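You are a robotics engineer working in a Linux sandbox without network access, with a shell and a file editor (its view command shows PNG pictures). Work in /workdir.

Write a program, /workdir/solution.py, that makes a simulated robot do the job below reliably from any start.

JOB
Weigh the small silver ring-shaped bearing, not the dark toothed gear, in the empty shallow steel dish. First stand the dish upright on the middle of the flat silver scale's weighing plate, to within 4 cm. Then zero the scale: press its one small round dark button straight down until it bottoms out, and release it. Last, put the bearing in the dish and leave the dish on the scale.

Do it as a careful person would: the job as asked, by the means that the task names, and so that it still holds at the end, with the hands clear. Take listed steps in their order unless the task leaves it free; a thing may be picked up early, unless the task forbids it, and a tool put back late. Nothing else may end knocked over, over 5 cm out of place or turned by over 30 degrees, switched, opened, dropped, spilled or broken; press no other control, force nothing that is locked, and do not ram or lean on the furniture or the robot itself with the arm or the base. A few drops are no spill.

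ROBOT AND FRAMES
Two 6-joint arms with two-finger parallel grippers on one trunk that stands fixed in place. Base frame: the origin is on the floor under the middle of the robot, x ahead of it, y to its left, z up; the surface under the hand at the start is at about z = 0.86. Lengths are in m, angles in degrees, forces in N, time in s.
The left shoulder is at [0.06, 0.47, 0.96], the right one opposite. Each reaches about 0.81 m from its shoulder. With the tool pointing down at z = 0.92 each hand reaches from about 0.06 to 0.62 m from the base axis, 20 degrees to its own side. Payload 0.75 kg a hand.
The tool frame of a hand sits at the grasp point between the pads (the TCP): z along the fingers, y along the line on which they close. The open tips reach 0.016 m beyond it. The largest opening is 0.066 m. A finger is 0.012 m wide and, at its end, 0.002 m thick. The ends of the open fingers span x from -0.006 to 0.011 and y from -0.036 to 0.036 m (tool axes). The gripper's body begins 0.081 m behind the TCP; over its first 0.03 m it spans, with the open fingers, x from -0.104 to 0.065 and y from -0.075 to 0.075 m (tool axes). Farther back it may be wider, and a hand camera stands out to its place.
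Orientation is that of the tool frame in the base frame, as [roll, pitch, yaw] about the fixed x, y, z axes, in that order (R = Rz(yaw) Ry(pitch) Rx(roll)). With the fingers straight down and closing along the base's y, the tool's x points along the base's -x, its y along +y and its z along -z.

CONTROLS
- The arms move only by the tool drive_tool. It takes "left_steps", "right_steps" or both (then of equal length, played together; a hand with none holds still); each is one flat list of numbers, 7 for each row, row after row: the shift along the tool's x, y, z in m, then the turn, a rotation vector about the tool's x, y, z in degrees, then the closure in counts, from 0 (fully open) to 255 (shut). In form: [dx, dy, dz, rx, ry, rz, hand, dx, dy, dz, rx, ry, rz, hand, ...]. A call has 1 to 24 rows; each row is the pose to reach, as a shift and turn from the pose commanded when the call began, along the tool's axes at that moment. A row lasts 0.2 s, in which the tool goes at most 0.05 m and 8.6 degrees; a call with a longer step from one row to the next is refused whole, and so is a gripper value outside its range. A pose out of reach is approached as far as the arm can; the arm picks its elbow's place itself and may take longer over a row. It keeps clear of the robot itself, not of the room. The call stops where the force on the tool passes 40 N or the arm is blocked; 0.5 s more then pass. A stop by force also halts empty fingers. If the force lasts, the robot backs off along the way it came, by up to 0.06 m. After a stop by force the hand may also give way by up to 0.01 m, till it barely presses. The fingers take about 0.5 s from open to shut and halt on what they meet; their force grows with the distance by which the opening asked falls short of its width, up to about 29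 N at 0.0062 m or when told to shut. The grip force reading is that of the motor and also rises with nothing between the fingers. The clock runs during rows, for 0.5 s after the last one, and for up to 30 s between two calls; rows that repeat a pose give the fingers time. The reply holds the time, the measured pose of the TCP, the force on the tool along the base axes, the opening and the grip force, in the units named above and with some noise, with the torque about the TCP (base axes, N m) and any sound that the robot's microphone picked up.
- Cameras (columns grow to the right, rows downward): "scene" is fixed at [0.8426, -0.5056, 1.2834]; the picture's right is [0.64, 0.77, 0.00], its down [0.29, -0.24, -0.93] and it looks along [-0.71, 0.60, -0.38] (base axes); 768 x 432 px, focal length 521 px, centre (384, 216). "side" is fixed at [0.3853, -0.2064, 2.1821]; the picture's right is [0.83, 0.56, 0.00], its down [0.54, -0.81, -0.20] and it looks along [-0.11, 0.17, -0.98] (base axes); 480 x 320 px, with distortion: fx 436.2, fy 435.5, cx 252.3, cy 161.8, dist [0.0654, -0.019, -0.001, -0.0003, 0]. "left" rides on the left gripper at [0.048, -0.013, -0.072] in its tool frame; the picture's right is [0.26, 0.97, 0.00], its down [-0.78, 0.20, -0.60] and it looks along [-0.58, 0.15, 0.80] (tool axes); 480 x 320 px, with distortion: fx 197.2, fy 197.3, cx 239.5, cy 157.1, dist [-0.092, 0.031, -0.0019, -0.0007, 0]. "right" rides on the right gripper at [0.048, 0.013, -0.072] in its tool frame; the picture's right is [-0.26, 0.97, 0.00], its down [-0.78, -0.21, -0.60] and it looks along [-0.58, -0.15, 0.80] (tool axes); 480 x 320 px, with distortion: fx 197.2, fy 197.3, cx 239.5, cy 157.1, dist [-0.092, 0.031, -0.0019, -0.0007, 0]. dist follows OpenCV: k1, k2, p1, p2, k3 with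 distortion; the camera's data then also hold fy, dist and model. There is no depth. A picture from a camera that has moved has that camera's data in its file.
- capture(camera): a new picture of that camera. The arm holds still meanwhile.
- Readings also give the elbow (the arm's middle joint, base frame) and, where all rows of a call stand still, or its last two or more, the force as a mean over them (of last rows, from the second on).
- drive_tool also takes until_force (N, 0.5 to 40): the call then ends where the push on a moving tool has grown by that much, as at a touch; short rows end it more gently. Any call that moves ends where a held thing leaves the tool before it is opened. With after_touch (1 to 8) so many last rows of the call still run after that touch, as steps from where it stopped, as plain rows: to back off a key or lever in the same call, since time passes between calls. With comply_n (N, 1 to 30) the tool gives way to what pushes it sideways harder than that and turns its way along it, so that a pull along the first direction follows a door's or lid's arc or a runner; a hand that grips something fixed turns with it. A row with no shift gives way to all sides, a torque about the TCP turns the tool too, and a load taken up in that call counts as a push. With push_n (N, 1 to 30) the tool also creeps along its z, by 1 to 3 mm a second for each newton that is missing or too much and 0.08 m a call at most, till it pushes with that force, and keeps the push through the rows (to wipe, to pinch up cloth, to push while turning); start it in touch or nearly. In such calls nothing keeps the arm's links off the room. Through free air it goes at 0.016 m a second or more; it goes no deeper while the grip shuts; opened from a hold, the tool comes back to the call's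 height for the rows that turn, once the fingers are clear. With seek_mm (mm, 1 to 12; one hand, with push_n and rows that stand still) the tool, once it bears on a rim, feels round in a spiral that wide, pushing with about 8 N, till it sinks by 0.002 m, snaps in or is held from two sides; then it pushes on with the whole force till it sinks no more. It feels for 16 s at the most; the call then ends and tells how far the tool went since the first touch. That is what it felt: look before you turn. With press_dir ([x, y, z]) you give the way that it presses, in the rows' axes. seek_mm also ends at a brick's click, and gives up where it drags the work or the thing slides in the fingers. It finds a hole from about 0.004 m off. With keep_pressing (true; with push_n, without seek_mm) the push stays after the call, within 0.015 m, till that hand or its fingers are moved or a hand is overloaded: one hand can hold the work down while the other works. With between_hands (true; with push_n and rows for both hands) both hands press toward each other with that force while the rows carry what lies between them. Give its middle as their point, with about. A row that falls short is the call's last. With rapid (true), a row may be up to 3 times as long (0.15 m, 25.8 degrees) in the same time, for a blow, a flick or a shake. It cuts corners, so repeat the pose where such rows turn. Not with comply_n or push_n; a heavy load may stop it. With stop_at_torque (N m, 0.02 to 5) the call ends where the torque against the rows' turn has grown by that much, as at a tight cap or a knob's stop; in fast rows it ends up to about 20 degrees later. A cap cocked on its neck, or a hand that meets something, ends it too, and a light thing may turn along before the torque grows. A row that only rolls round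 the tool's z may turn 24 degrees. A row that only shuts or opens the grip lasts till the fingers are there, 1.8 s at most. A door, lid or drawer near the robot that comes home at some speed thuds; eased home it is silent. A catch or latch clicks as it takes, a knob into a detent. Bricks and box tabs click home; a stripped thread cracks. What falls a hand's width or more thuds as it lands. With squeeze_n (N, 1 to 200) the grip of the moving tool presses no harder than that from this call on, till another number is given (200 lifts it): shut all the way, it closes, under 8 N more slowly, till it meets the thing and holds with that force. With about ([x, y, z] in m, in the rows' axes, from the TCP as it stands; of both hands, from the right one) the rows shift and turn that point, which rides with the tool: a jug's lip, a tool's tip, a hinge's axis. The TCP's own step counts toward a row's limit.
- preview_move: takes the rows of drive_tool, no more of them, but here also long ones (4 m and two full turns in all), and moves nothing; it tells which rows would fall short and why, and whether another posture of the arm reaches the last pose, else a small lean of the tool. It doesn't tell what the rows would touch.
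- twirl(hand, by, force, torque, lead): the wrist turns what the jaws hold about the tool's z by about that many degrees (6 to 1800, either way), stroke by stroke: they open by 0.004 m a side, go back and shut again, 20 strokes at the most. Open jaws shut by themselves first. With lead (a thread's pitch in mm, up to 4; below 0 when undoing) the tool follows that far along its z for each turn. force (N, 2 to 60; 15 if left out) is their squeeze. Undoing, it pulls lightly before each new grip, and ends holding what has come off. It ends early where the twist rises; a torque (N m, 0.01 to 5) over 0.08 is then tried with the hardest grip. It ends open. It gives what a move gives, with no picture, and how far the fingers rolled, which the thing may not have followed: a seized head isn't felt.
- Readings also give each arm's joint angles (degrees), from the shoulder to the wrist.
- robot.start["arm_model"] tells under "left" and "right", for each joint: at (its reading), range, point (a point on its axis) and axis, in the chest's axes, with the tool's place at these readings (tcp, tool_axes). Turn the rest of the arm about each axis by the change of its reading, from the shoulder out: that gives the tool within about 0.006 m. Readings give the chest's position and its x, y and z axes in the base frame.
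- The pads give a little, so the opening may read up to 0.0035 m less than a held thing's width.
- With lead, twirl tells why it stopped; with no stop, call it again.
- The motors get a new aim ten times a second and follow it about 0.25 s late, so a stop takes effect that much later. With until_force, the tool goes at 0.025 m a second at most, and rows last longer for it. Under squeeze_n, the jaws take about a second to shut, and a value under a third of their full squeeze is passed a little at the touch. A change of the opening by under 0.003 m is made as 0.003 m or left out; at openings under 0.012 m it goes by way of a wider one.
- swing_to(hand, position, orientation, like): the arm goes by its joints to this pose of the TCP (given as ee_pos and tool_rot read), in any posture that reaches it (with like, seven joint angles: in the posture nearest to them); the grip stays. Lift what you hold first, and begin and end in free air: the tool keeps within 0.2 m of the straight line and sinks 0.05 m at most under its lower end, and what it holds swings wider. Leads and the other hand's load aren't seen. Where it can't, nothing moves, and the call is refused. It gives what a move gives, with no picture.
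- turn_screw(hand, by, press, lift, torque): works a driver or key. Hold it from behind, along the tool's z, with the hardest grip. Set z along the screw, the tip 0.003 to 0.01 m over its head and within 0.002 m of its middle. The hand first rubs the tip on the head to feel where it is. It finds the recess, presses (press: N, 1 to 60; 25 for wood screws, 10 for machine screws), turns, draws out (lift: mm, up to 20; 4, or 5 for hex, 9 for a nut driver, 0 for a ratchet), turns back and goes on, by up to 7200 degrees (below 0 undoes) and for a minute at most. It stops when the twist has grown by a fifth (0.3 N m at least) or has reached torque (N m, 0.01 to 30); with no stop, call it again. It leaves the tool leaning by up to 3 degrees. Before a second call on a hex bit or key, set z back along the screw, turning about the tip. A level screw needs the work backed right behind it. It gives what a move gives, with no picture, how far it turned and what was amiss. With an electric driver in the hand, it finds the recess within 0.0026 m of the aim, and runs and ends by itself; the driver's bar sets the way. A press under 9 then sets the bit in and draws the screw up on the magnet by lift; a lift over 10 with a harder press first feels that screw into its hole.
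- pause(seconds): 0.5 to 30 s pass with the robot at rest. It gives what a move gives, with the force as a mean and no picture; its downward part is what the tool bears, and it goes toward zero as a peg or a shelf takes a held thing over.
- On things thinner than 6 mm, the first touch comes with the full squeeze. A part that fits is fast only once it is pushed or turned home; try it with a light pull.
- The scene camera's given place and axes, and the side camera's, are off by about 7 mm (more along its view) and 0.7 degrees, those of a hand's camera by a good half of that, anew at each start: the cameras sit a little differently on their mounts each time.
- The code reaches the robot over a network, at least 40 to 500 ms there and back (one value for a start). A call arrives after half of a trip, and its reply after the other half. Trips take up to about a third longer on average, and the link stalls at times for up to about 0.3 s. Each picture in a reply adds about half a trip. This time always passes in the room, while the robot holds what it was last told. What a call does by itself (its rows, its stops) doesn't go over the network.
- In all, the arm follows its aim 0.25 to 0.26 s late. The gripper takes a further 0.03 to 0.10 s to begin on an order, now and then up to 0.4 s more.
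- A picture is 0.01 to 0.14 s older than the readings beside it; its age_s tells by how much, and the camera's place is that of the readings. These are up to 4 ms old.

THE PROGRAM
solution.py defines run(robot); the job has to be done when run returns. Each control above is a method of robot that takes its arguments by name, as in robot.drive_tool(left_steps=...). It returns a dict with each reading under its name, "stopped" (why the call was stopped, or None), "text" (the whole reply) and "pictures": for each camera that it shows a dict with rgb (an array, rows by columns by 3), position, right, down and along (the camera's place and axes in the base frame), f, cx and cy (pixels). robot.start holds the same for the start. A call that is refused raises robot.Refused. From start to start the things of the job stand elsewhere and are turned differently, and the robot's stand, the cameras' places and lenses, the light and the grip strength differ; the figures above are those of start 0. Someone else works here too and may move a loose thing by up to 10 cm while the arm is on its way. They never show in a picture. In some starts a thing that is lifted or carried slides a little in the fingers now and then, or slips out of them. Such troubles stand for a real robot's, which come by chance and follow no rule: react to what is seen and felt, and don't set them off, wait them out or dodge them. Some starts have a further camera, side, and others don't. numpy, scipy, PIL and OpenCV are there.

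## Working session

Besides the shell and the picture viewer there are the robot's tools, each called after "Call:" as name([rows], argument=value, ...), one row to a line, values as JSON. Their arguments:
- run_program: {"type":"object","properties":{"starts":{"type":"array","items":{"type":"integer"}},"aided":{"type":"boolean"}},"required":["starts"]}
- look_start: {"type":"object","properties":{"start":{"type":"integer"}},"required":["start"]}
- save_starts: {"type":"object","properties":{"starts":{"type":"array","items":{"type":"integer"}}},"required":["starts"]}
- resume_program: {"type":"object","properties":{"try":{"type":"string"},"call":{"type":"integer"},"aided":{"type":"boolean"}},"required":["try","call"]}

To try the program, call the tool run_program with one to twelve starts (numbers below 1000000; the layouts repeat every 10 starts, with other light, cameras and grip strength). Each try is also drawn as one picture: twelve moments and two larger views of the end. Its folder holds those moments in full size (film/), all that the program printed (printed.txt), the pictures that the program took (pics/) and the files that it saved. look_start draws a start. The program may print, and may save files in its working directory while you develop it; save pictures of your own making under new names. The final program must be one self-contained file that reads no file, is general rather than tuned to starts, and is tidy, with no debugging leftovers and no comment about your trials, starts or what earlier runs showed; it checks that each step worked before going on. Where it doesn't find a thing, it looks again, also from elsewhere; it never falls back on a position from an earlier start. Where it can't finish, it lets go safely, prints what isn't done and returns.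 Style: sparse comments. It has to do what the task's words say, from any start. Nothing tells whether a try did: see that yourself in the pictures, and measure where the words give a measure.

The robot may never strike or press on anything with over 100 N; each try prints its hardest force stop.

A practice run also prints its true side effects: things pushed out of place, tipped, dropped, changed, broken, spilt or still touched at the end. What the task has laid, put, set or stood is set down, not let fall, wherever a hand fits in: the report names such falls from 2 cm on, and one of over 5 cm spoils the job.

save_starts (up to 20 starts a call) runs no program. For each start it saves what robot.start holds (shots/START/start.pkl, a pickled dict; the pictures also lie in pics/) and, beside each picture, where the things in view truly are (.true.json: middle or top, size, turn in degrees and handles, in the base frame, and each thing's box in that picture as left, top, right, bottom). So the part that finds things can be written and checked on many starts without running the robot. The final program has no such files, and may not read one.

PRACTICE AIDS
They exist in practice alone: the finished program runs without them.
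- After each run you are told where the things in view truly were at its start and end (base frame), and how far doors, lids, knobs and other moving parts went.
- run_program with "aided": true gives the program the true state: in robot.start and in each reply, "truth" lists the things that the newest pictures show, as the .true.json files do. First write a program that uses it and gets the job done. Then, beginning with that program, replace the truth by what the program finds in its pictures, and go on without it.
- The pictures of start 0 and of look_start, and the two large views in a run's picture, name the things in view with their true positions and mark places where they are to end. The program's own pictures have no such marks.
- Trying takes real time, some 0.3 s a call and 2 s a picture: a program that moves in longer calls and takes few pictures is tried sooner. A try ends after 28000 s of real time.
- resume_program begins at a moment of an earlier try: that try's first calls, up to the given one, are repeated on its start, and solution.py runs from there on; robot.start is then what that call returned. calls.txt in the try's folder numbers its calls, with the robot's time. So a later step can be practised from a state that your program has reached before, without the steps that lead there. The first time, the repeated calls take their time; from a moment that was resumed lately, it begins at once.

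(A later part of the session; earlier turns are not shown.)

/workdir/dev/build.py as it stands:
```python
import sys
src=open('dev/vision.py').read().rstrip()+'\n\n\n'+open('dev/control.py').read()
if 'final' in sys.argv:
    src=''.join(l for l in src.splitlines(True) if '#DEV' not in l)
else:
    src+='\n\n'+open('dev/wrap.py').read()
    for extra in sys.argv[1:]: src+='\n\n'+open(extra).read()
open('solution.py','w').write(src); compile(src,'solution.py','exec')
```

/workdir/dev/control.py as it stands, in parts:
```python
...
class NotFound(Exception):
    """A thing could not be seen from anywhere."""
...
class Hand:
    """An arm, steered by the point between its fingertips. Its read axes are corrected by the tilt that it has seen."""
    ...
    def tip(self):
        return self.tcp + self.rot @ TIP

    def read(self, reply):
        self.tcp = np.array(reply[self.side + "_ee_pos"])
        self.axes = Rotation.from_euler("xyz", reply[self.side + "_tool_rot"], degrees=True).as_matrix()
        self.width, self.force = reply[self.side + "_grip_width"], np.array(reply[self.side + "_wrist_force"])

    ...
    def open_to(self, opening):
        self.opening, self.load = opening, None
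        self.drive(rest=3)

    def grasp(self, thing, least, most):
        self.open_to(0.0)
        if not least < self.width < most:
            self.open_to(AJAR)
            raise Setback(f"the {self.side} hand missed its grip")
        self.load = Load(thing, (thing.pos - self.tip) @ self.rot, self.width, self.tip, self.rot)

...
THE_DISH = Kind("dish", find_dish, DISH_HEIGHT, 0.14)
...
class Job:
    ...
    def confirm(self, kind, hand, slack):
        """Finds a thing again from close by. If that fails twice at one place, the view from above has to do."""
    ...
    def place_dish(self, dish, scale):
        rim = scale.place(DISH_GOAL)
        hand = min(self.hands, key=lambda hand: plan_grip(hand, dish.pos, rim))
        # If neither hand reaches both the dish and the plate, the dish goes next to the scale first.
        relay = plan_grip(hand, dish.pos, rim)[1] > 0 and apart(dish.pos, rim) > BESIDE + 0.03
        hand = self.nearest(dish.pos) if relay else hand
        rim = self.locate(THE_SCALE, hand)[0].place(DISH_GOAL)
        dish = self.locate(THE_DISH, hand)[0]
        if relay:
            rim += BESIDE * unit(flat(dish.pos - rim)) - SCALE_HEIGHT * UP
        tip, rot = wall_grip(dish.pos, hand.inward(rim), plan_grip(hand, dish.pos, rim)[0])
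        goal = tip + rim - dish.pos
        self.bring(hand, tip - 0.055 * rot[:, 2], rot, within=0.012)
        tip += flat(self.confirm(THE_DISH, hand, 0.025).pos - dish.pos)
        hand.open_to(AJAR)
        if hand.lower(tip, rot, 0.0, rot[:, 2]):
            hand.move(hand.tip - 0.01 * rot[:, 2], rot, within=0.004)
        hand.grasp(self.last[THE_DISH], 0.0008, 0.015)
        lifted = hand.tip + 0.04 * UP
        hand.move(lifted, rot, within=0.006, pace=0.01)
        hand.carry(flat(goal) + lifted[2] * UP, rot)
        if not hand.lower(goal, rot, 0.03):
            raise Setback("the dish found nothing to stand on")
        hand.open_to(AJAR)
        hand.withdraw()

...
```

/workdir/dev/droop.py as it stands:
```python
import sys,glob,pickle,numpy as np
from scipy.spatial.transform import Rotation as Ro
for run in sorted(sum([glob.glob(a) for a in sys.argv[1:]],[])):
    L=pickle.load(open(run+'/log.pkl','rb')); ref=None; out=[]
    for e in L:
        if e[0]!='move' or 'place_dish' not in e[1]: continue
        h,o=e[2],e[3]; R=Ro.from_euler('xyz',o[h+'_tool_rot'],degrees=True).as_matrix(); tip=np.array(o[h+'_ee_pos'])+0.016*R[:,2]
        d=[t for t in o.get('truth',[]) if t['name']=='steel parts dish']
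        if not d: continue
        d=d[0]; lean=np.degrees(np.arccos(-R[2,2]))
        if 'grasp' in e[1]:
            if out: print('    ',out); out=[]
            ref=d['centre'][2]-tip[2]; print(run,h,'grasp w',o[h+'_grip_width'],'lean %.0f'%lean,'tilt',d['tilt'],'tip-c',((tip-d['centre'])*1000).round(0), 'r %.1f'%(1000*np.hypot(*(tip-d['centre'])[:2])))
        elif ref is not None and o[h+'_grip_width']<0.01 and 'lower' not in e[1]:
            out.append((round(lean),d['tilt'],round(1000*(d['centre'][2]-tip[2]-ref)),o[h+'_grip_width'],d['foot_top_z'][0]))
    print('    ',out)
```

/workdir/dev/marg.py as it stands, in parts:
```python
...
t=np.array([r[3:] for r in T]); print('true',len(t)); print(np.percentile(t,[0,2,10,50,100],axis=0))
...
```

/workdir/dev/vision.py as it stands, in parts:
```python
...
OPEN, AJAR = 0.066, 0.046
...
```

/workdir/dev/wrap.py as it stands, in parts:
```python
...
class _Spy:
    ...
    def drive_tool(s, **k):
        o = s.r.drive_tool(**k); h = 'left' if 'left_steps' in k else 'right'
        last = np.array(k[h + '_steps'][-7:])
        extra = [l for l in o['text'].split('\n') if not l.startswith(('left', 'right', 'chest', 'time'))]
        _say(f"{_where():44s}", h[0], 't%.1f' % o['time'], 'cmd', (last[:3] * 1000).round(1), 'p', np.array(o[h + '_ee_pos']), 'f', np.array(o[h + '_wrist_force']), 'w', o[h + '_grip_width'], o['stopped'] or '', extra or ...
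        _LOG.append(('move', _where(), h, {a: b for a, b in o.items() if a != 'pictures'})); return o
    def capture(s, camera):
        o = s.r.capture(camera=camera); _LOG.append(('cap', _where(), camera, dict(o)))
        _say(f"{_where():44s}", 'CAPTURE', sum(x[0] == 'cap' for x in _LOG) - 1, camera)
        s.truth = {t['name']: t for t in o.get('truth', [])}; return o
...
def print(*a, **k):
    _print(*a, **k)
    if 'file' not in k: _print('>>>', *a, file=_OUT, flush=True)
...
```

```bash
cd /workdir && python dev/droop.py 'runs/018*' 'runs/007*' | cut -c1-230; sed -n 1,62p runs/018_start566/out.txt | cut -c1-190
```

```text
runs/007_start102 right grasp w 0.0023 lean 20 tilt 4 tip-c [-48. -47.  -1.] r 66.9
     [(18, 2, -4, 0.0023, 0.874), (19, 2, -4, 0.0023, 0.888), (19, 2, -3, 0.0023, 0.892), (20, 3, -2, 0.0023, 0.901), (20, 3, -1, 0.0023, 0.899), (20, 3, 0, 0.0023, 0.901), (20, 3, -1, 0.0023, 0.899)]
runs/007_start113 right grasp w 0.0038 lean 22 tilt 1 tip-c [-48. -42.  -2.] r 64.0
     [(20, 2, -4, 0.0038, 0.868), (21, 1, -3, 0.0038, 0.881), (22, 0, -1, 0.0038, 0.899), (23, 2, 0, 0.004, 0.909), (22, 1, -1, 0.004, 0.902), (23, 1, -1, 0.004, 0.902)]
runs/007_start127 left grasp w 0.0024 lean 20 tilt 2 tip-c [-36.  57.  -0.] r 67.2
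     [(18, 1, -3, 0.0024, 0.88), (20, 1, -1, 0.0024, 0.9), (22, 2, 1, 0.0024, 0.907), (21, 1, 0, 0.0024, 0.9), (20, 1, -1, 0.0024, 0.897), (20, 1, -2, 0.0024, 0.897), (20, 1, -2, 0.0024, 0.897)]
runs/007_start130 left grasp w 0.0036 lean 20 tilt 0 tip-c [-31.  58.   2.] r 65.6
     [(18, 3, -3, 0.004, 0.874), (20, 1, -1, 0.004, 0.897), (22, 2, 1, 0.004, 0.91), (21, 1, 0, 0.004, 0.897), (20, 1, -1, 0.004, 0.897), (20, 1, -2, 0.004, 0.898), (20, 1, -2, 0.004, 0.896)]
runs/007_start141 left grasp w 0.0024 lean 20 tilt 0 tip-c [-26.  59.  -0.] r 64.2
     [(18, 4, -5, 0.0024, 0.872), (20, 3, -3, 0.0024, 0.891), (21, 2, 0, 0.0024, 0.904), (20, 2, 0, 0.0024, 0.898), (20, 2, 1, 0.0024, 0.896), (20, 1, 1, 0.0024, 0.897), (20, 2, 0, 0.0024, 0.896)]
runs/007_start159 left grasp w 0.0024 lean 24 tilt 4 tip-c [-28.  55.  -3.] r 61.7
     [(22, 1, -3, 0.0024, 0.876), (24, 4, -1, 0.0024, 0.897), (27, 6, 1, 0.0024, 0.913), (24, 4, -2, 0.0026, 0.896), (24, 4, -1, 0.0026, 0.895)]
runs/007_start165 left grasp w 0.0023 lean 20 tilt 3 tip-c [-27.  60.  -6.] r 65.6
     [(18, 1, -3, 0.0023, 0.883), (20, 3, 0, 0.0023, 0.897), (22, 4, 1, 0.0023, 0.91), (20, 2, -1, 0.0023, 0.897), (20, 2, -1, 0.0023, 0.897), (20, 1, -2, 0.0023, 0.897)]
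runs/007_start176 left grasp w 0.0024 lean 21 tilt 4 tip-c [-34.  57.  -4.] r 65.8
     [(18, 2, -4, 0.0024, 0.88), (20, 3, -2, 0.0024, 0.895), (22, 5, -1, 0.0024, 0.907), (21, 3, -2, 0.0024, 0.896), (21, 3, -2, 0.0024, 0.897), (21, 3, -3, 0.0024, 0.896), (20, 3, -3, 0.0024, 0.894)]
runs/007_start188 left grasp w 0.0024 lean 22 tilt 3 tip-c [-24.  60.  -3.] r 64.4
     [(19, 1, -4, 0.0024, 0.882), (21, 2, -1, 0.0024, 0.897), (23, 3, 0, 0.0024, 0.906), (22, 3, -1, 0.0024, 0.898), (22, 2, -2, 0.0024, 0.896), (21, 2, -2, 0.0024, 0.897), (21, 2, -1, 0.0024, 0.896)]
runs/007_start54 right grasp w 0.0024 lean 21 tilt 4 tip-c [-41. -54.  -3.] r 68.2
     [(19, 1, -4, 0.0024, 0.876), (20, 2, -2, 0.0024, 0.89), (21, 2, -1, 0.0024, 0.89), (20, 2, -2, 0.0024, 0.894), (21, 3, -2, 0.0024, 0.902), (22, 3, -2, 0.0024, 0.898), (21, 2, -3, 0.0024, 0.897), (21, 1, -4, 0.0024, 0.898)]
runs/018_start566 left grasp w 0.0024 lean 21 tilt 4 tip-c [-31.  58.  -3.] r 65.8
     [(19, 1, -4, 0.0025, 0.88), (20, 3, -2, 0.0025, 0.895), (22, 4, -1, 0.0025, 0.905), (21, 3, -2, 0.0025, 0.899), (21, 3, -3, 0.0025, 0.897), (21, 3, -3, 0.0025, 0.895), (21, 2, -3, 0.0025, 0.895)]
     fit_fingers (array([-0.0002, -0.003 ,  0.004 ]), np.float64(0.9404761904761904))
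     fit_fingers (array([0.0036, 0.0024, 0.0013]), np.float64(1.0))
    find scale 1.08 [ 0.2788 -0.1129  0.8797] [1.   0.95 1.  ] [1. 1. 1.] [0.  0.5 0.5]
    find scale None
    find scale None
    find scale 1.09 [ 0.2792 -0.1166  0.8748] [1.   1.   0.99] [1.   1.   0.83] [-1.4  2.1  1.3]
    find dish 2.67 [0.4125 0.2475 0.9112]
    find dish 2.34 [0.4095 0.243  0.902 ]
    find dish 2.70 [0.4095 0.249  0.9076]
    find dish None
    find bearing None
    find bearing None
    find bearing None
    find bearing 0.82 [ 0.2493 -0.3217  0.8738]
locate/look_from/bring/park/travel/move/drive l t13.2 cmd [ 45.7 145.6  -6. ] p [0.2665 0.318  1.0947] f [ 7.7 -8.7  3.9] w 0.066  
locate/look_from/bring/travel/move/drive     r t14.1 cmd [-23.1  16.1  13.4] p [ 0.2952 -0.0788  1.0768] f [-6.3 -8.5 -3.6] w 0.066  
locate/look_from/look                        CAPTURE 0 right
    find scale 1.10 [ 0.2797 -0.1168  0.8747] [1. 1. 1.] [1.   1.   0.88] [-1.3  2.   1.2] err [ -4.3 -11.8  -3.3]
     count_digits 1
locate/look_from/bring/park/travel/move/drive r t16.5 cmd [  36.9 -239.1  -27.1] p [ 0.2687 -0.3155  1.0906] f [8.6 8.2 4.6] w 0.066  
locate/look_from/bring/travel/move/drive     l t18.2 cmd [-146.3  -69.    31.1] p [0.4069 0.2496 1.0651] f [-13.7   8.6  -7.7] w 0.066  
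locate/look_from/look                        CAPTURE 1 left
    find dish 3.34 [0.4095 0.2535 0.9026] err [0.5 3.5 0.6]
place_dish/locate/look_from/bring/travel/move/drive l t21.6 cmd [ 123.9 -259.8   -0.3] p [ 0.2845 -0.0106  1.0654] f [-7.7 17.8 -8.5] w 0.066  
place_dish/locate/look_from/look             CAPTURE 2 left
    find scale 1.06 [ 0.2871 -0.1007  0.8738] [1.   0.97 0.96] [1.   1.   0.98] [ 0.8 -0.7 -1.7] err [ 3.1  4.3 -4.2]
place_dish/locate/look_from/bring/travel/move/drive l t24.4 cmd [-136.7  255.   -49.9] p [0.4145 0.2525 1.0523] f [-5.8  3.4 -8. ] w 0.066  
place_dish/locate/look_from/look             CAPTURE 3 left
    find dish 3.35 [0.4065 0.252  0.9026] err [-2.5  2.   0.6]
place_dish/bring/travel/move/drive           l t27.2 cmd [54.  76.3 67.3] p [0.3619 0.3292 0.9858] f [12.2 -4.3  2.1] w 0.066  
place_dish/bring/travel/move/drive           l t28.4 cmd [ 2.3 13.3 35.4] p [0.36   0.3272 0.9579] f [ 0.3 -0.1  6.9] w 0.066  
place_dish/confirm/look                      CAPTURE 4 left
    find dish 2.39 [0.402  0.249  0.9026] err [-7.  -1.   0.6]
place_dish/open_to/drive                     l t30.1 cmd [0. 0. 0.] p [0.3598 0.3273 0.9574] f [ 0.8 -1.3  5.1] w 0.046  
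place_dish/lower/drive                       l t31.1 cmd [2.9 2.8 7.9] p [0.358  0.3269 0.9499] f [0.7 0.9 6.9] w 0.046  
place_dish/lower/drive                       l t32.0 cmd [1.6 0.3 8. ] p [0.3584 0.3246 0.941 ] f [1.1 0.1 8. ] w 0.046  
place_dish/lower/drive                       l t33.0 cmd [ 0.9 -0.7  8. ] p [0.3603 0.3225 0.9334] f [1.3 1.3 7.2] w 0.046  
place_dish/lower/drive                       l t33.9 cmd [ 1.2 -0.8  8. ] p [0.3613 0.3189 0.9262] f [1.8 1.  7.5] w 0.046  
place_dish/lower/drive                       l t34.9 cmd [ 0.4 -0.3  8. ] p [0.3628 0.3159 0.9181] f [1.5 0.  6. ] w 0.046  
place_dish/lower/drive                       l t35.8 cmd [-0.  -0.1  8. ] p [0.3635 0.3126 0.9121] f [1.9 1.6 6.3] w 0.046  
place_dish/lower/drive                       l t36.8 cmd [-0.8  0.4  8. ] p [0.3657 0.3124 0.9042] f [ 1.7 -0.1  6.6] w 0.046  
place_dish/lower/drive                       l t37.8 cmd [ 0.4 -0.6  3.4] p [0.3661 0.3103 0.9014] f [1.4 2.  6.7] w 0.046  
place_dish/lower/drive                       l t38.7 cmd [-0.2  0.   2.5] p [0.367  0.3099 0.8989] f [1.5 0.  5.8] w 0.046  
place_dish/lower/drive                       l t39.7 cmd [ 0.2 -0.1  2.5] p [0.3677 0.3096 0.8962] f [1.  1.7 5.9] w 0.046  
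place_dish/grasp/open_to/drive               l t41.2 cmd [0. 0. 0.] p [0.3674 0.3085 0.8959] f [1.4 1.5 6.4] w 0.0024  
place_dish/move/drive                        l t43.0 cmd [ -0.6 -13.7 -37.6] p [0.3623 0.3115 0.92  ] f [  2.3   1.4 -13.5] w 0.0025  
place_dish/move/drive                        l t44.1 cmd [ -3.  -10.4 -13.1] p [0.3671 0.3077 0.9352] f [ 4.6 -0.8 -8.7] w 0.0025  
place_dish/carry/move/drive                  l t45.5 cmd [ 33.3 -46.2  16.8] p [0.3662 0.2507 0.9439] f [-9.   7.  -3.5] w 0.0025  
place_dish/carry/move/drive                  l t47.0 cmd [ 35.6 -44.4  25.6] p [0.3662 0.1875 0.9376] f [-9.2  9.7 -5. ] w 0.0025  
place_dish/carry/move/drive                  l t48.4 cmd [ 34.5 -43.3  18. ] p [0.3642 0.1308 0.9366] f [-9.3 11.6 -5. ] w 0.0025  
place_dish/carry/move/drive                  l t50.0 cmd [ 35.5 -46.2  17.7] p [0.3603 0.0707 0.935 ] f [-9.8 13.6 -4.8] w 0.0025  
place_dish/carry/move/drive                  l t51.5 cmd [ 33.  -47.4  16.6] p [0.361  0.0105 0.9338] f [-10.1  16.7  -5.2] w 0.0025  
place_dish/lower/drive                       l t52.5 cmd [0.8 3.4 7.3] p [0.3621 0.0084 0.93  ] f [ 1.8 -1.6  3.3] w 0.0025  
place_dish/lower/drive                       l t53.4 cmd [0.7 5.  6.6] p [0.3596 0.0098 0.9217] f [ 1.5 -1.5  3.2] w 0.0025  
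place_dish/lower/drive                       l t54.4 cmd [-0.2  2.5  5.3] p [0.3597 0.0101 0.9161] f [ 1.8 -1.4  3.1] w 0.0025  
place_dish/lower/drive                       l t55.3 cmd [-0.1  1.2  2.2] p [0.3594 0.01   0.9151] f [ 2.7 -1.5  4.8] w 0.0025  
place_dish/lower/drive                       l t56.3 cmd [-0.3  1.1  2.3] p [0.3593 0.01   0.9149] f [0.  1.8 5. ] w 0.0024  
place_dish/lower/drive                       l t57.3 cmd [-0.4  1.1  2.3] p [0.3594 0.0098 0.9147] f [-1.1  0.1  7.1] w 0.0024  
place_dish/lower/drive                       l t58.2 cmd [-0.4  1.2  2.2] p [0.3604 0.0099 0.9137] f [ 2.1 -3.6 11.1] w 0.0024  
place_dish/lower/drive                       l t59.2 cmd [-0.1 -2.5 -6.7] p [0.3602 0.01   0.9137] f [-5.8  9.2 -1.1] w 0.0024  
place_dish/open_to/drive                     l t60.7 cmd [0. 0. 0.] p [0.3593 0.0115 0.913 ] f [-7.5 11.  -1.5] w 0.0465  
place_dish/withdraw/move/drive               l t62.5 cmd [ -0.7   0.2 -60. ] p [0.3485 0.0285 0.9532] f [ 4.3 -6.3 -5.9] w 0.0465  
```

```bash
cd /workdir && cat > solution.py <<'E'
import numpy as np
from scipy.spatial.transform import Rotation as Ro
def show(tag,o):
    R=Ro.from_euler('xyz',o['left_tool_rot'],degrees=True).as_matrix(); tip=np.array(o['left_ee_pos'])+R@[0.0033,0,0.016]
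    d=[t for t in o.get('truth',[]) if t['name']=='steel parts dish']
    print(tag,'tip',tip.round(4),'z',R[:,2].round(2),'w',o['left_grip_width'],'f',o['left_wrist_force'],d and {k:v for k,v in d[0].items() if k in('centre','tilt','foot_top_z','yaw','turn')})
def run(robot):
    show('start',robot.start)
    show('cap',robot.capture(camera='scene'))
    robot.capture(camera='left')
    show('grip',robot.drive_tool(left_steps=[0,0,0,0,0,0,255]*4))
    show('cap',robot.capture(camera='scene'))
    robot.capture(camera='left')
E
```

```text
(no output)
```

Call:
resume_program(try="runs/017_start566", call=24, aided=true)

```text
start 566: the program crashed; ended at 40 s after 1 calls; force stops 0; side effects: dish is still touched; picture: runs/019_start566/film.png
truly, at the start (base frame, m): steel parts dish middle [0.409, 0.25, 0.881], turned -85.0 degrees; parts scale pan top [0.388, -0.05, 0.878], turned -90.0 degrees; parts scale tare button middle [0.284, -0.105, 0.879], slid to -0.0 (shut 0.0, open 0.002); flanged bearing middle [0.25, -0.309, 0.864], turned -38.0 degrees; parts scale middle [0.37, -0.05, 0.869], turned -90.0 degrees; spur gear middle [0.44, -0.23, 0.866], turned -90.0 degrees; gear drawer middle [0.455, -0.01, 0.71], slid to 0.0 (shut 0.0, open 0.4); cap screw middle [0.537, -0.338, 0.864], turned -152.0 degrees; cap screw middle [0.564, -0.315, 0.864], turned -97.0 degrees; rubber test mat middle [0.655, -0.053, 0.861], turned -90.0 degrees
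truly, at the end (base frame, m): steel parts dish middle [0.333, 0.244, 0.884], turned -89.0 degrees; parts scale pan top [0.388, -0.05, 0.878], turned -90.0 degrees; parts scale tare button middle [0.284, -0.105, 0.879], slid to -0.0 (shut 0.0, open 0.002); flanged bearing middle [0.25, -0.309, 0.864], turned -38.0 degrees; spur gear middle [0.44, -0.23, 0.866], turned -90.0 degrees; cap screw middle [0.537, -0.338, 0.864], turned -152.0 degrees; parts scale middle [0.37, -0.05, 0.869], turned -90.0 degrees; cap screw middle [0.564, -0.315, 0.864], turned -97.0 degrees; gear drawer middle [0.455, -0.01, 0.71], slid to 0.0 (shut 0.0, open 0.4); cap screw middle [0.57, -0.387, 0.864], turned -42.0 degrees
truly, parts that move: parts scale tare button slides from 0 (shut) to 2 (open) mm: -0 at the start, -0 to -0 on the way, -0 at the end; gear drawer slides from 0 (shut) to 400 (open) mm: 0 at the start, 0 to 0 on the way, 0 at the end
start tip [0.3676 0.3025 0.8812] z [ 0.2  -0.29 -0.94] w 0.046 f [-4.5, -0.5, 5.9] {'centre': [0.333, 0.244, 0.884], 'yaw': -88.0, 'tilt': 4, 'foot_top_z': [0.856, 0.911]}
Traceback (most recent call last):
  File "solution.py", line 9, in run
    show('cap',robot.capture(camera='scene'))
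    ~~~~^^^^^^^^^^^^^^^^^^^^^^^^^^^^^^^^^^^^^
  File "solution.py", line 4, in show
    R=Ro.from_euler('xyz',o['left_tool_rot'],degrees=True).as_matrix(); tip=np.array(o['left_ee_pos'])+R@[0.0033,0,0.016]
                          ~^^^^^^^^^^^^^^^^^
KeyError: 'left_tool_rot'
```

```bash
cd /workdir && cp dev/solution_017.py solution.py; ls runs/019_start566/film runs/019_start566/pics; cat runs/019_start566/calls.txt | tr '\n' ';'
```

```text
runs/019_start566/film:
00_0s.png
01_13s.png
02_13s.png
03_18s.png
04_24s.png
05_24s.png
06_30s.png
07_30s.png
08_36s.png
09_40s.png
10_40s.png
11_40s.png

runs/019_start566/pics:
031_scene.json
031_scene.png
1 12.9 s drive_tool;2 13.8 s drive_tool;3 13.9 s capture;4 16.2 s drive_tool;5 17.9 s drive_tool;6 18.0 s capture;7 21.4 s drive_tool;8 21.4 s capture;9 24.1 s drive_tool;10 24.2 s capture;11 27.0 s drive_tool;12 28.2 s drive_tool;13 28.2 s capture;14 30.1 s drive_tool;15 31.0 s drive_tool;16 32.0 s drive_tool;17 33.0 s drive_tool;18 33.9 s drive_tool;19 34.9 s drive_tool;20 35.9 s drive_tool;21 36.9 s drive_tool;22 37.8 s drive_tool;23 38.8 s drive_tool;24 39.8 s drive_tool;25 39.8 s capture;
```

View /workdir/runs/019_start566/film.png

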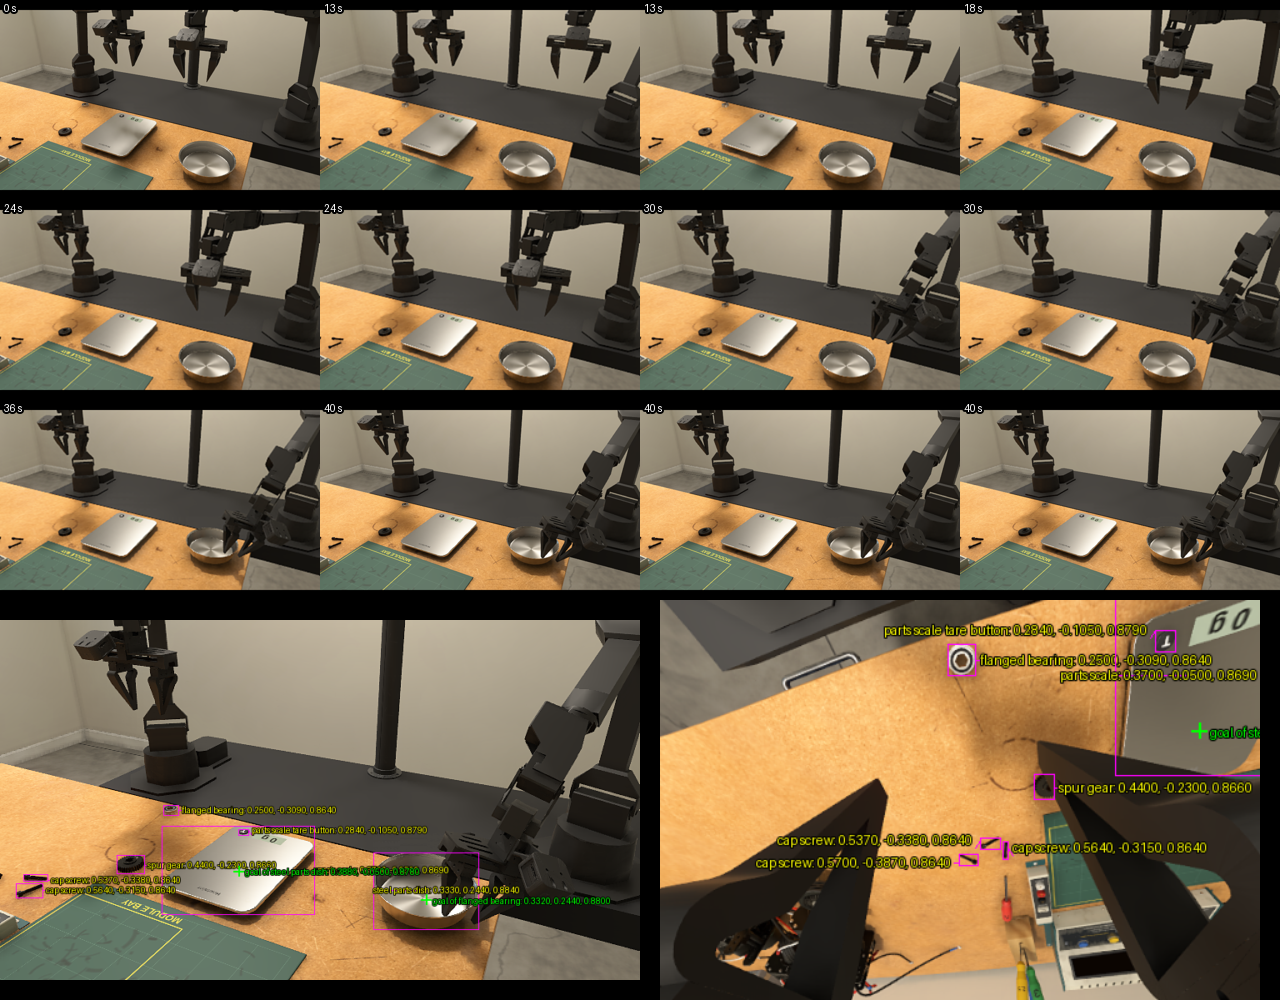

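```bash
cd /workdir && python - <<'E'
s=open('dev/control.py').read()
old="        hand.grasp(self.last[THE_DISH], 0.0008, 0.015)\n"
assert old in s
s=s.replace(old,"        hand.grasp(self.confirm(THE_DISH, hand, 0.015), 0.0008, 0.015)\n")
open('dev/control.py','w').write(s)
E
cat > dev/x_short.py <<'E'
def _stop(self, thing, least, most):
    self.open_to(AJAR); raise NotFound("probe over")
Hand.grasp = _stop
E
python dev/build.py dev/x_short.py
```

```text
(no output)
```

Call:
run_program(starts=[566,1000,1011,1002,1003,1004,1005,1017,1008,1009], aided=true)

```text
start 566: the program ran to its end; ended at 83 s after 57 calls; force stops 0; side effects: none; picture: runs/020_start566/film.png
truly, at the start (base frame, m): steel parts dish middle [0.409, 0.25, 0.881], turned -85.0 degrees; parts scale pan top [0.388, -0.05, 0.878], turned -90.0 degrees; parts scale tare button middle [0.284, -0.105, 0.879], slid to -0.0 (shut 0.0, open 0.002); flanged bearing middle [0.25, -0.309, 0.864], turned -38.0 degrees; parts scale middle [0.37, -0.05, 0.869], turned -90.0 degrees; spur gear middle [0.44, -0.23, 0.866], turned -90.0 degrees; gear drawer middle [0.455, -0.01, 0.71], slid to 0.0 (shut 0.0, open 0.4); cap screw middle [0.537, -0.338, 0.864], turned -152.0 degrees; cap screw middle [0.564, -0.315, 0.864], turned -97.0 degrees; rubber test mat middle [0.655, -0.053, 0.861], turned -90.0 degrees
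truly, at the end (base frame, m): steel parts dish middle [0.409, 0.25, 0.881], turned -85.0 degrees; parts scale pan top [0.388, -0.05, 0.878], turned -90.0 degrees; parts scale tare button middle [0.284, -0.105, 0.879], slid to -0.0 (shut 0.0, open 0.002); flanged bearing middle [0.25, -0.309, 0.864], turned -38.0 degrees; spur gear middle [0.44, -0.23, 0.866], turned -90.0 degrees; cap screw middle [0.537, -0.338, 0.864], turned -152.0 degrees; parts scale middle [0.37, -0.05, 0.869], turned -90.0 degrees; cap screw middle [0.564, -0.315, 0.864], turned -97.0 degrees; cap screw middle [0.57, -0.387, 0.864], turned -42.0 degrees
truly, parts that move: parts scale tare button slides from 0 (shut) to 2 (open) mm: -0 at the start, -0 to -0 on the way, -0 at the end; gear drawer slides from 0 (shut) to 400 (open) mm: 0 at the start, 0 to 0 on the way, 0 at the end
Setback: the dish was not seen where it was expected.
Giving up: probe over.
Not done: stand the dish on the scale, zero the scale, put the bearing in the dish.

start 1000: the program ran to its end; ended at 93 s after 57 calls; force stops 0; side effects: none; picture: runs/020_start1000/film.png
truly, at the start (base frame, m): steel parts dish middle [0.391, 0.199, 0.881], turned -58.0 degrees; parts scale pan top [0.388, -0.1, 0.878], turned -90.0 degrees; parts scale tare button middle [0.284, -0.155, 0.879], slid to -0.0 (shut 0.0, open 0.002); flanged bearing middle [0.384, -0.257, 0.864], turned -32.0 degrees; parts scale middle [0.37, -0.1, 0.869], turned -90.0 degrees; spur gear middle [0.44, -0.28, 0.866], turned -90.0 degrees; cap screw middle [0.537, -0.388, 0.864], turned -152.0 degrees; cap screw middle [0.564, -0.365, 0.864], turned -97.0 degrees; rubber test mat middle [0.655, -0.103,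 0.861], turned -90.0 degrees; gear drawer middle [0.455, -0.06, 0.71], slid to 0.0 (shut 0.0, open 0.4); cap screw middle [0.57, -0.437, 0.864], turned -42.0 degrees
truly, at the end (base frame, m): steel parts dish middle [0.391, 0.199, 0.881], turned -58.0 degrees; parts scale pan top [0.388, -0.1, 0.878], turned -90.0 degrees; parts scale tare button middle [0.284, -0.155, 0.879], slid to -0.0 (shut 0.0, open 0.002); flanged bearing middle [0.384, -0.257, 0.864], turned -32.0 degrees; spur gear middle [0.44, -0.28, 0.866], turned -90.0 degrees; parts scale middle [0.37, -0.1, 0.869], turned -90.0 degrees; cap screw middle [0.537, -0.388, 0.864], turned -152.0 degrees; cap screw middle [0.564, -0.365, 0.864], turned -97.0 degrees; cap screw middle [0.57, -0.437, 0.864], turned -42.0 degrees
truly, parts that move: parts scale tare button slides from 0 (shut) to 2 (open) mm: -0 at the start, -0 to -0 on the way, -0 at the end; gear drawer slides from 0 (shut) to 400 (open) mm: 0 at the start, 0 to 0 on the way, 0 at the end
Setback: the dish was not seen where it was expected.
Giving up: probe over.
Not done: stand the dish on the scale, zero the scale, put the bearing in the dish.

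start 1011: the program ran to its end; ended at 80 s after 54 calls; force stops 0; side effects: none; picture: runs/020_start1011/film.png
truly, at the start (base frame, m): steel parts dish middle [0.326, 0.229, 0.881], turned -70.0 degrees; parts scale pan top [0.388, -0.1, 0.878], turned -90.0 degrees; parts scale tare button middle [0.284, -0.155, 0.879], slid to -0.0 (shut 0.0, open 0.002); flanged bearing middle [0.267, -0.356, 0.864], turned 180.0 degrees; parts scale middle [0.37, -0.1, 0.869], turned -90.0 degrees; spur gear middle [0.44, -0.28, 0.866], turned -90.0 degrees; cap screw middle [0.537, -0.388, 0.864], turned -152.0 degrees; cap screw middle [0.564, -0.365, 0.864], turned -97.0 degrees; gear drawer middle [0.455, -0.06, 0.71], slid to 0.0 (shut 0.0, open 0.4); cap screw middle [0.57, -0.437, 0.864], turned -42.0 degrees; rubber test mat middle [0.655, -0.103, 0.861], turned -90.0 degrees
truly, at the end (base frame, m): steel parts dish middle [0.326, 0.229, 0.881], turned -70.0 degrees; parts scale pan top [0.388, -0.1, 0.878], turned -90.0 degrees; parts scale tare button middle [0.284, -0.155, 0.879], slid to -0.0 (shut 0.0, open 0.002); flanged bearing middle [0.267, -0.356, 0.864], turned 180.0 degrees; spur gear middle [0.44, -0.28, 0.866], turned -90.0 degrees; parts scale middle [0.37, -0.1, 0.869], turned -90.0 degrees; cap screw middle [0.537, -0.388, 0.864], turned -152.0 degrees; cap screw middle [0.564, -0.365, 0.864], turned -97.0 degrees; cap screw middle [0.57, -0.437, 0.864], turned -42.0 degrees
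truly, parts that move: parts scale tare button slides from 0 (shut) to 2 (open) mm: -0 at the start, -0 to -0 on the way, -0 at the end; gear drawer slides from 0 (shut) to 400 (open) mm: 0 at the start, 0 to 0 on the way, 0 at the end
Setback: the dish was not seen where it was expected.
Giving up: probe over.
Not done: stand the dish on the scale, zero the scale, put the bearing in the dish.

start 1002: the program ran to its end; ended at 89 s after 58 calls; force stops 0; side effects: none; picture: runs/020_start1002/film.png
truly, at the start (base frame, m): steel parts dish middle [0.433, 0.147, 0.881], turned 141.0 degrees; parts scale pan top [0.388, -0.15, 0.878], turned -90.0 degrees; parts scale tare button middle [0.284, -0.205, 0.879], slid to -0.0 (shut 0.0, open 0.002); flanged bearing middle [0.279, -0.324, 0.864], turned 166.0 degrees; parts scale middle [0.37, -0.15, 0.869], turned -90.0 degrees; spur gear middle [0.44, -0.33, 0.866], turned -90.0 degrees; cap screw middle [0.537, -0.438, 0.864], turned -152.0 degrees; cap screw middle [0.564, -0.415, 0.864], turned -97.0 degrees
truly, at the end (base frame, m): steel parts dish middle [0.433, 0.147, 0.881], turned 141.0 degrees; parts scale pan top [0.388, -0.15, 0.878], turned -90.0 degrees; parts scale tare button middle [0.284, -0.205, 0.879], slid to -0.0 (shut 0.0, open 0.002); flanged bearing middle [0.279, -0.324, 0.864], turned 166.0 degrees; spur gear middle [0.44, -0.33, 0.866], turned -90.0 degrees; parts scale middle [0.37, -0.15, 0.869], turned -90.0 degrees; cap screw middle [0.537, -0.438, 0.864], turned -152.0 degrees; cap screw middle [0.564, -0.415, 0.864], turned -97.0 degrees; cap screw middle [0.57, -0.487, 0.864], turned -42.0 degrees
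truly, parts that move: parts scale tare button slides from 0 (shut) to 2 (open) mm: -0 at the start, -0 to -0 on the way, -0 at the end; gear drawer slides from 0 (shut) to 400 (open) mm: 0 at the start, 0 to 0 on the way, 0 at the end
Setback: the dish was not seen where it was expected.
Giving up: probe over.
Not done: stand the dish on the scale, zero the scale, put the bearing in the dish.

start 1003: the program ran to its end; ended at 95 s after 55 calls; force stops 0; side effects: none; picture: runs/020_start1003/film.png
truly, at the start (base frame, m): steel parts dish middle [0.417, 0.089, 0.881], turned -8.0 degrees; parts scale pan top [0.438, -0.1, 0.878], turned -90.0 degrees; parts scale tare button middle [0.334, -0.155, 0.879], slid to -0.0 (shut 0.0, open 0.002); flanged bearing middle [0.361, -0.277, 0.864], turned 32.0 degrees; parts scale middle [0.42, -0.1, 0.869], turned -90.0 degrees; spur gear middle [0.49, -0.28, 0.866], turned -90.0 degrees; cap screw middle [0.587, -0.388, 0.864], turned -152.0 degrees; cap screw middle [0.614, -0.365, 0.864], turned -97.0 degrees
truly, at the end (base frame, m): steel parts dish middle [0.417, 0.089, 0.881], turned -8.0 degrees; parts scale pan top [0.438, -0.1, 0.878], turned -90.0 degrees; parts scale tare button middle [0.334, -0.155, 0.879], slid to -0.0 (shut 0.0, open 0.002); flanged bearing middle [0.361, -0.277, 0.864], turned 32.0 degrees; spur gear middle [0.49, -0.28, 0.866], turned -90.0 degrees; parts scale middle [0.42, -0.1, 0.869], turned -90.0 degrees; cap screw middle [0.587, -0.388, 0.864], turned -152.0 degrees; cap screw middle [0.614, -0.365, 0.864], turned -97.0 degrees
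truly, parts that move: parts scale tare button slides from 0 (shut) to 2 (open) mm: -0 at the start, -0 to -0 on the way, -0 at the end; gear drawer slides from 0 (shut) to 400 (open) mm: 0 at the start, 0 to 0 on the way, 0 at the end
Setback: the dish was not seen where it was expected.
Giving up: probe over.
Not done: stand the dish on the scale, zero the scale, put the bearing in the dish.

start 1004: the program ran to its end; ended at 85 s after 55 calls; force stops 0; side effects: none; picture: runs/020_start1004/film.png
truly, at the start (base frame, m): steel parts dish middle [0.356, 0.148, 0.881], turned -140.0 degrees; parts scale pan top [0.438, -0.1, 0.878], turned -90.0 degrees; parts scale tare button middle [0.334, -0.155, 0.879], slid to -0.0 (shut 0.0, open 0.002); flanged bearing middle [0.3, -0.287, 0.864], turned 57.0 degrees; parts scale middle [0.42, -0.1, 0.869], turned -90.0 degrees; spur gear middle [0.49, -0.28, 0.866], turned -90.0 degrees; cap screw middle [0.587, -0.388, 0.864], turned -152.0 degrees; cap screw middle [0.614, -0.365, 0.864], turned -97.0 degrees; gear drawer middle [0.505, -0.06, 0.71], slid to 0.0 (shut 0.0, open 0.4)
truly, at the end (base frame, m): steel parts dish middle [0.356, 0.148, 0.881], turned -140.0 degrees; parts scale pan top [0.438, -0.1, 0.878], turned -90.0 degrees; parts scale tare button middle [0.334, -0.155, 0.879], slid to -0.0 (shut 0.0, open 0.002); flanged bearing middle [0.3, -0.287, 0.864], turned 57.0 degrees; spur gear middle [0.49, -0.28, 0.866], turned -90.0 degrees; parts scale middle [0.42, -0.1, 0.869], turned -90.0 degrees; cap screw middle [0.587, -0.388, 0.864], turned -152.0 degrees; cap screw middle [0.614, -0.365, 0.864], turned -97.0 degrees; cap screw middle [0.62, -0.437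, 0.864], turned -42.0 degrees
truly, parts that move: parts scale tare button slides from 0 (shut) to 2 (open) mm: -0 at the start, -0 to -0 on the way, -0 at the end; gear drawer slides from 0 (shut) to 400 (open) mm: 0 at the start, 0 to 0 on the way, 0 at the end
Setback: the dish was not seen where it was expected.
Giving up: probe over.
Not done: stand the dish on the scale, zero the scale, put the bearing in the dish.

start 1005: the program ran to its end; ended at 106 s after 76 calls; force stops 0; side effects: none; picture: runs/020_start1005/film.png
truly, at the start (base frame, m): steel parts dish middle [0.345, 0.16, 0.881], turned -44.0 degrees; parts scale pan top [0.388, -0.1, 0.878], turned -90.0 degrees; parts scale tare button middle [0.284, -0.155, 0.879], slid to -0.0 (shut 0.0, open 0.002); flanged bearing middle [0.312, -0.294, 0.864], turned -40.0 degrees; parts scale middle [0.37, -0.1, 0.869], turned -90.0 degrees; spur gear middle [0.44, -0.28, 0.866], turned -90.0 degrees; cap screw middle [0.537, -0.388, 0.864], turned -152.0 degrees; cap screw middle [0.564, -0.365, 0.864], turned -97.0 degrees; gear drawer middle [0.455, -0.06, 0.71], slid to 0.0 (shut 0.0, open 0.4); rubber test mat middle [0.655, -0.103, 0.861], turned -90.0 degrees; cap screw middle [0.57, -0.437, 0.864], turned -42.0 degrees
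truly, at the end (base frame, m): steel parts dish middle [0.402, 0.097, 0.881], turned -45.0 degrees; parts scale pan top [0.388, -0.1, 0.878], turned -90.0 degrees; parts scale tare button middle [0.284, -0.155, 0.879], slid to -0.0 (shut 0.0, open 0.002); flanged bearing middle [0.312, -0.294, 0.864], turned -40.0 degrees; spur gear middle [0.44, -0.28, 0.866], turned -90.0 degrees; parts scale middle [0.37, -0.1, 0.869], turned -90.0 degrees; cap screw middle [0.537, -0.388, 0.864], turned -152.0 degrees; cap screw middle [0.564, -0.365, 0.864], turned -97.0 degrees; cap screw middle [0.57, -0.437, 0.864], turned -42.0 degrees
truly, parts that move: parts scale tare button slides from 0 (shut) to 2 (open) mm: -0 at the start, -0 to -0 on the way, -0 at the end; gear drawer slides from 0 (shut) to 400 (open) mm: 0 at the start, 0 to 0 on the way, 0 at the end
Setback: the dish was not seen where it was expected.
Setback: the dish was not seen where it was expected.
Giving up: probe over.
Not done: stand the dish on the scale, zero the scale, put the bearing in the dish.

start 1017: the program ran to its end; ended at 122 s after 85 calls; force stops 0; side effects: none; picture: runs/020_start1017/film.png
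truly, at the start (base frame, m): steel parts dish middle [0.331, 0.186, 0.881], turned 6.0 degrees; parts scale pan top [0.388, -0.1, 0.878], turned -90.0 degrees; parts scale tare button middle [0.284, -0.155, 0.879], slid to -0.0 (shut 0.0, open 0.002); flanged bearing middle [0.362, -0.31, 0.864], turned 87.0 degrees; parts scale middle [0.37, -0.1, 0.869], turned -90.0 degrees; spur gear middle [0.44, -0.28, 0.866], turned -90.0 degrees; gear drawer middle [0.455, -0.06, 0.71], slid to 0.0 (shut 0.0, open 0.4); cap screw middle [0.537, -0.388, 0.864], turned -152.0 degrees; cap screw middle [0.564, -0.365, 0.864], turned -97.0 degrees
truly, at the end (base frame, m): steel parts dish middle [0.351, 0.105, 0.881], turned 3.0 degrees; parts scale pan top [0.388, -0.1, 0.878], turned -90.0 degrees; parts scale tare button middle [0.284, -0.155, 0.879], slid to -0.0 (shut 0.0, open 0.002); flanged bearing middle [0.362, -0.31, 0.864], turned 87.0 degrees; spur gear middle [0.44, -0.28, 0.866], turned -90.0 degrees; parts scale middle [0.37, -0.1, 0.869], turned -90.0 degrees; cap screw middle [0.537, -0.388, 0.864], turned -152.0 degrees; cap screw middle [0.564, -0.365, 0.864], turned -97.0 degrees; cap screw middle [0.57, -0.437, 0.864], turned -42.0 degrees
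truly, parts that move: parts scale tare button slides from 0 (shut) to 2 (open) mm: -0 at the start, -0 to -0 on the way, -0 at the end; gear drawer slides from 0 (shut) to 400 (open) mm: 0 at the start, 0 to 0 on the way, 0 at the end
Setback: the dish was not seen where it was expected.
Setback: the dish was not seen where it was expected.
Giving up: probe over.
Not done: stand the dish on the scale, zero the scale, put the bearing in the dish.

start 1008: the program ran to its end; ended at 85 s after 56 calls; force stops 0; side effects: none; picture: runs/020_start1008/film.png
truly, at the start (base frame, m): steel parts dish middle [0.347, 0.212, 0.881], turned 8.0 degrees; parts scale pan top [0.388, -0.1, 0.878], turned -90.0 degrees; parts scale tare button middle [0.284, -0.155, 0.879], slid to -0.0 (shut 0.0, open 0.002); flanged bearing middle [0.279, -0.222, 0.864], turned -11.0 degrees; parts scale middle [0.37, -0.1, 0.869], turned -90.0 degrees; spur gear middle [0.44, -0.28, 0.866], turned -90.0 degrees; cap screw middle [0.564, -0.365, 0.864], turned -97.0 degrees; spur gear middle [0.36, -0.12, 0.695], turned -114.0 degrees; rubber test mat middle [0.655, -0.103, 0.861], turned -90.0 degrees; gear drawer middle [0.455, -0.06, 0.71], slid to 0.0 (shut 0.0, open 0.4); spur gear middle [0.36, -0.03, 0.695], turned -170.0 degrees
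truly, at the end (base frame, m): steel parts dish middle [0.347, 0.212, 0.881], turned 8.0 degrees; parts scale pan top [0.388, -0.1, 0.878], turned -90.0 degrees; parts scale tare button middle [0.284, -0.155, 0.879], slid to -0.0 (shut 0.0, open 0.002); flanged bearing middle [0.279, -0.222, 0.864], turned -11.0 degrees; spur gear middle [0.44, -0.28, 0.866], turned -90.0 degrees; parts scale middle [0.37, -0.1, 0.869], turned -90.0 degrees; cap screw middle [0.537, -0.388, 0.864], turned -152.0 degrees; cap screw middle [0.564, -0.365, 0.864], turned -97.0 degrees; cap screw middle [0.57, -0.437, 0.864], turned -42.0 degrees
truly, parts that move: parts scale tare button slides from 0 (shut) to 2 (open) mm: -0 at the start, -0 to -0 on the way, -0 at the end; gear drawer slides from 0 (shut) to 400 (open) mm: 0 at the start, 0 to 0 on the way, 0 at the end
Setback: the dish was not seen where it was expected.
Giving up: probe over.
Not done: stand the dish on the scale, zero the scale, put the bearing in the dish.

start 1009: the program ran to its end; ended at 61 s after 28 calls; force stops 0; side effects: none; picture: runs/020_start1009/film.png
truly, at the start (base frame, m): steel parts dish middle [0.444, 0.104, 0.881], turned 168.0 degrees; parts scale pan top [0.438, -0.1, 0.878], turned -90.0 degrees; parts scale tare button middle [0.334, -0.155, 0.879], slid to -0.0 (shut 0.0, open 0.002); flanged bearing middle [0.345, -0.301, 0.864], turned -47.0 degrees; parts scale middle [0.42, -0.1, 0.869], turned -90.0 degrees; spur gear middle [0.49, -0.28, 0.866], turned -90.0 degrees
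truly, at the end (base frame, m): steel parts dish middle [0.444, 0.104, 0.881], turned 168.0 degrees; parts scale pan top [0.438, -0.1, 0.878], turned -90.0 degrees; parts scale tare button middle [0.334, -0.155, 0.879], slid to -0.0 (shut 0.0, open 0.002); flanged bearing middle [0.345, -0.301, 0.864], turned -47.0 degrees; spur gear middle [0.49, -0.28, 0.866], turned -90.0 degrees; parts scale middle [0.42, -0.1, 0.869], turned -90.0 degrees; cap screw middle [0.587, -0.388, 0.864], turned -152.0 degrees; cap screw middle [0.614, -0.365, 0.864], turned -97.0 degrees
truly, parts that move: parts scale tare button slides from 0 (shut) to 2 (open) mm: -0 at the start, -0 to -0 on the way, -0 at the end; gear drawer slides from 0 (shut) to 400 (open) mm: 0 at the start, 0 to 0 on the way, 0 at the end
Giving up: probe over.
Not done: stand the dish on the scale, zero the scale, put the bearing in the dish.
```

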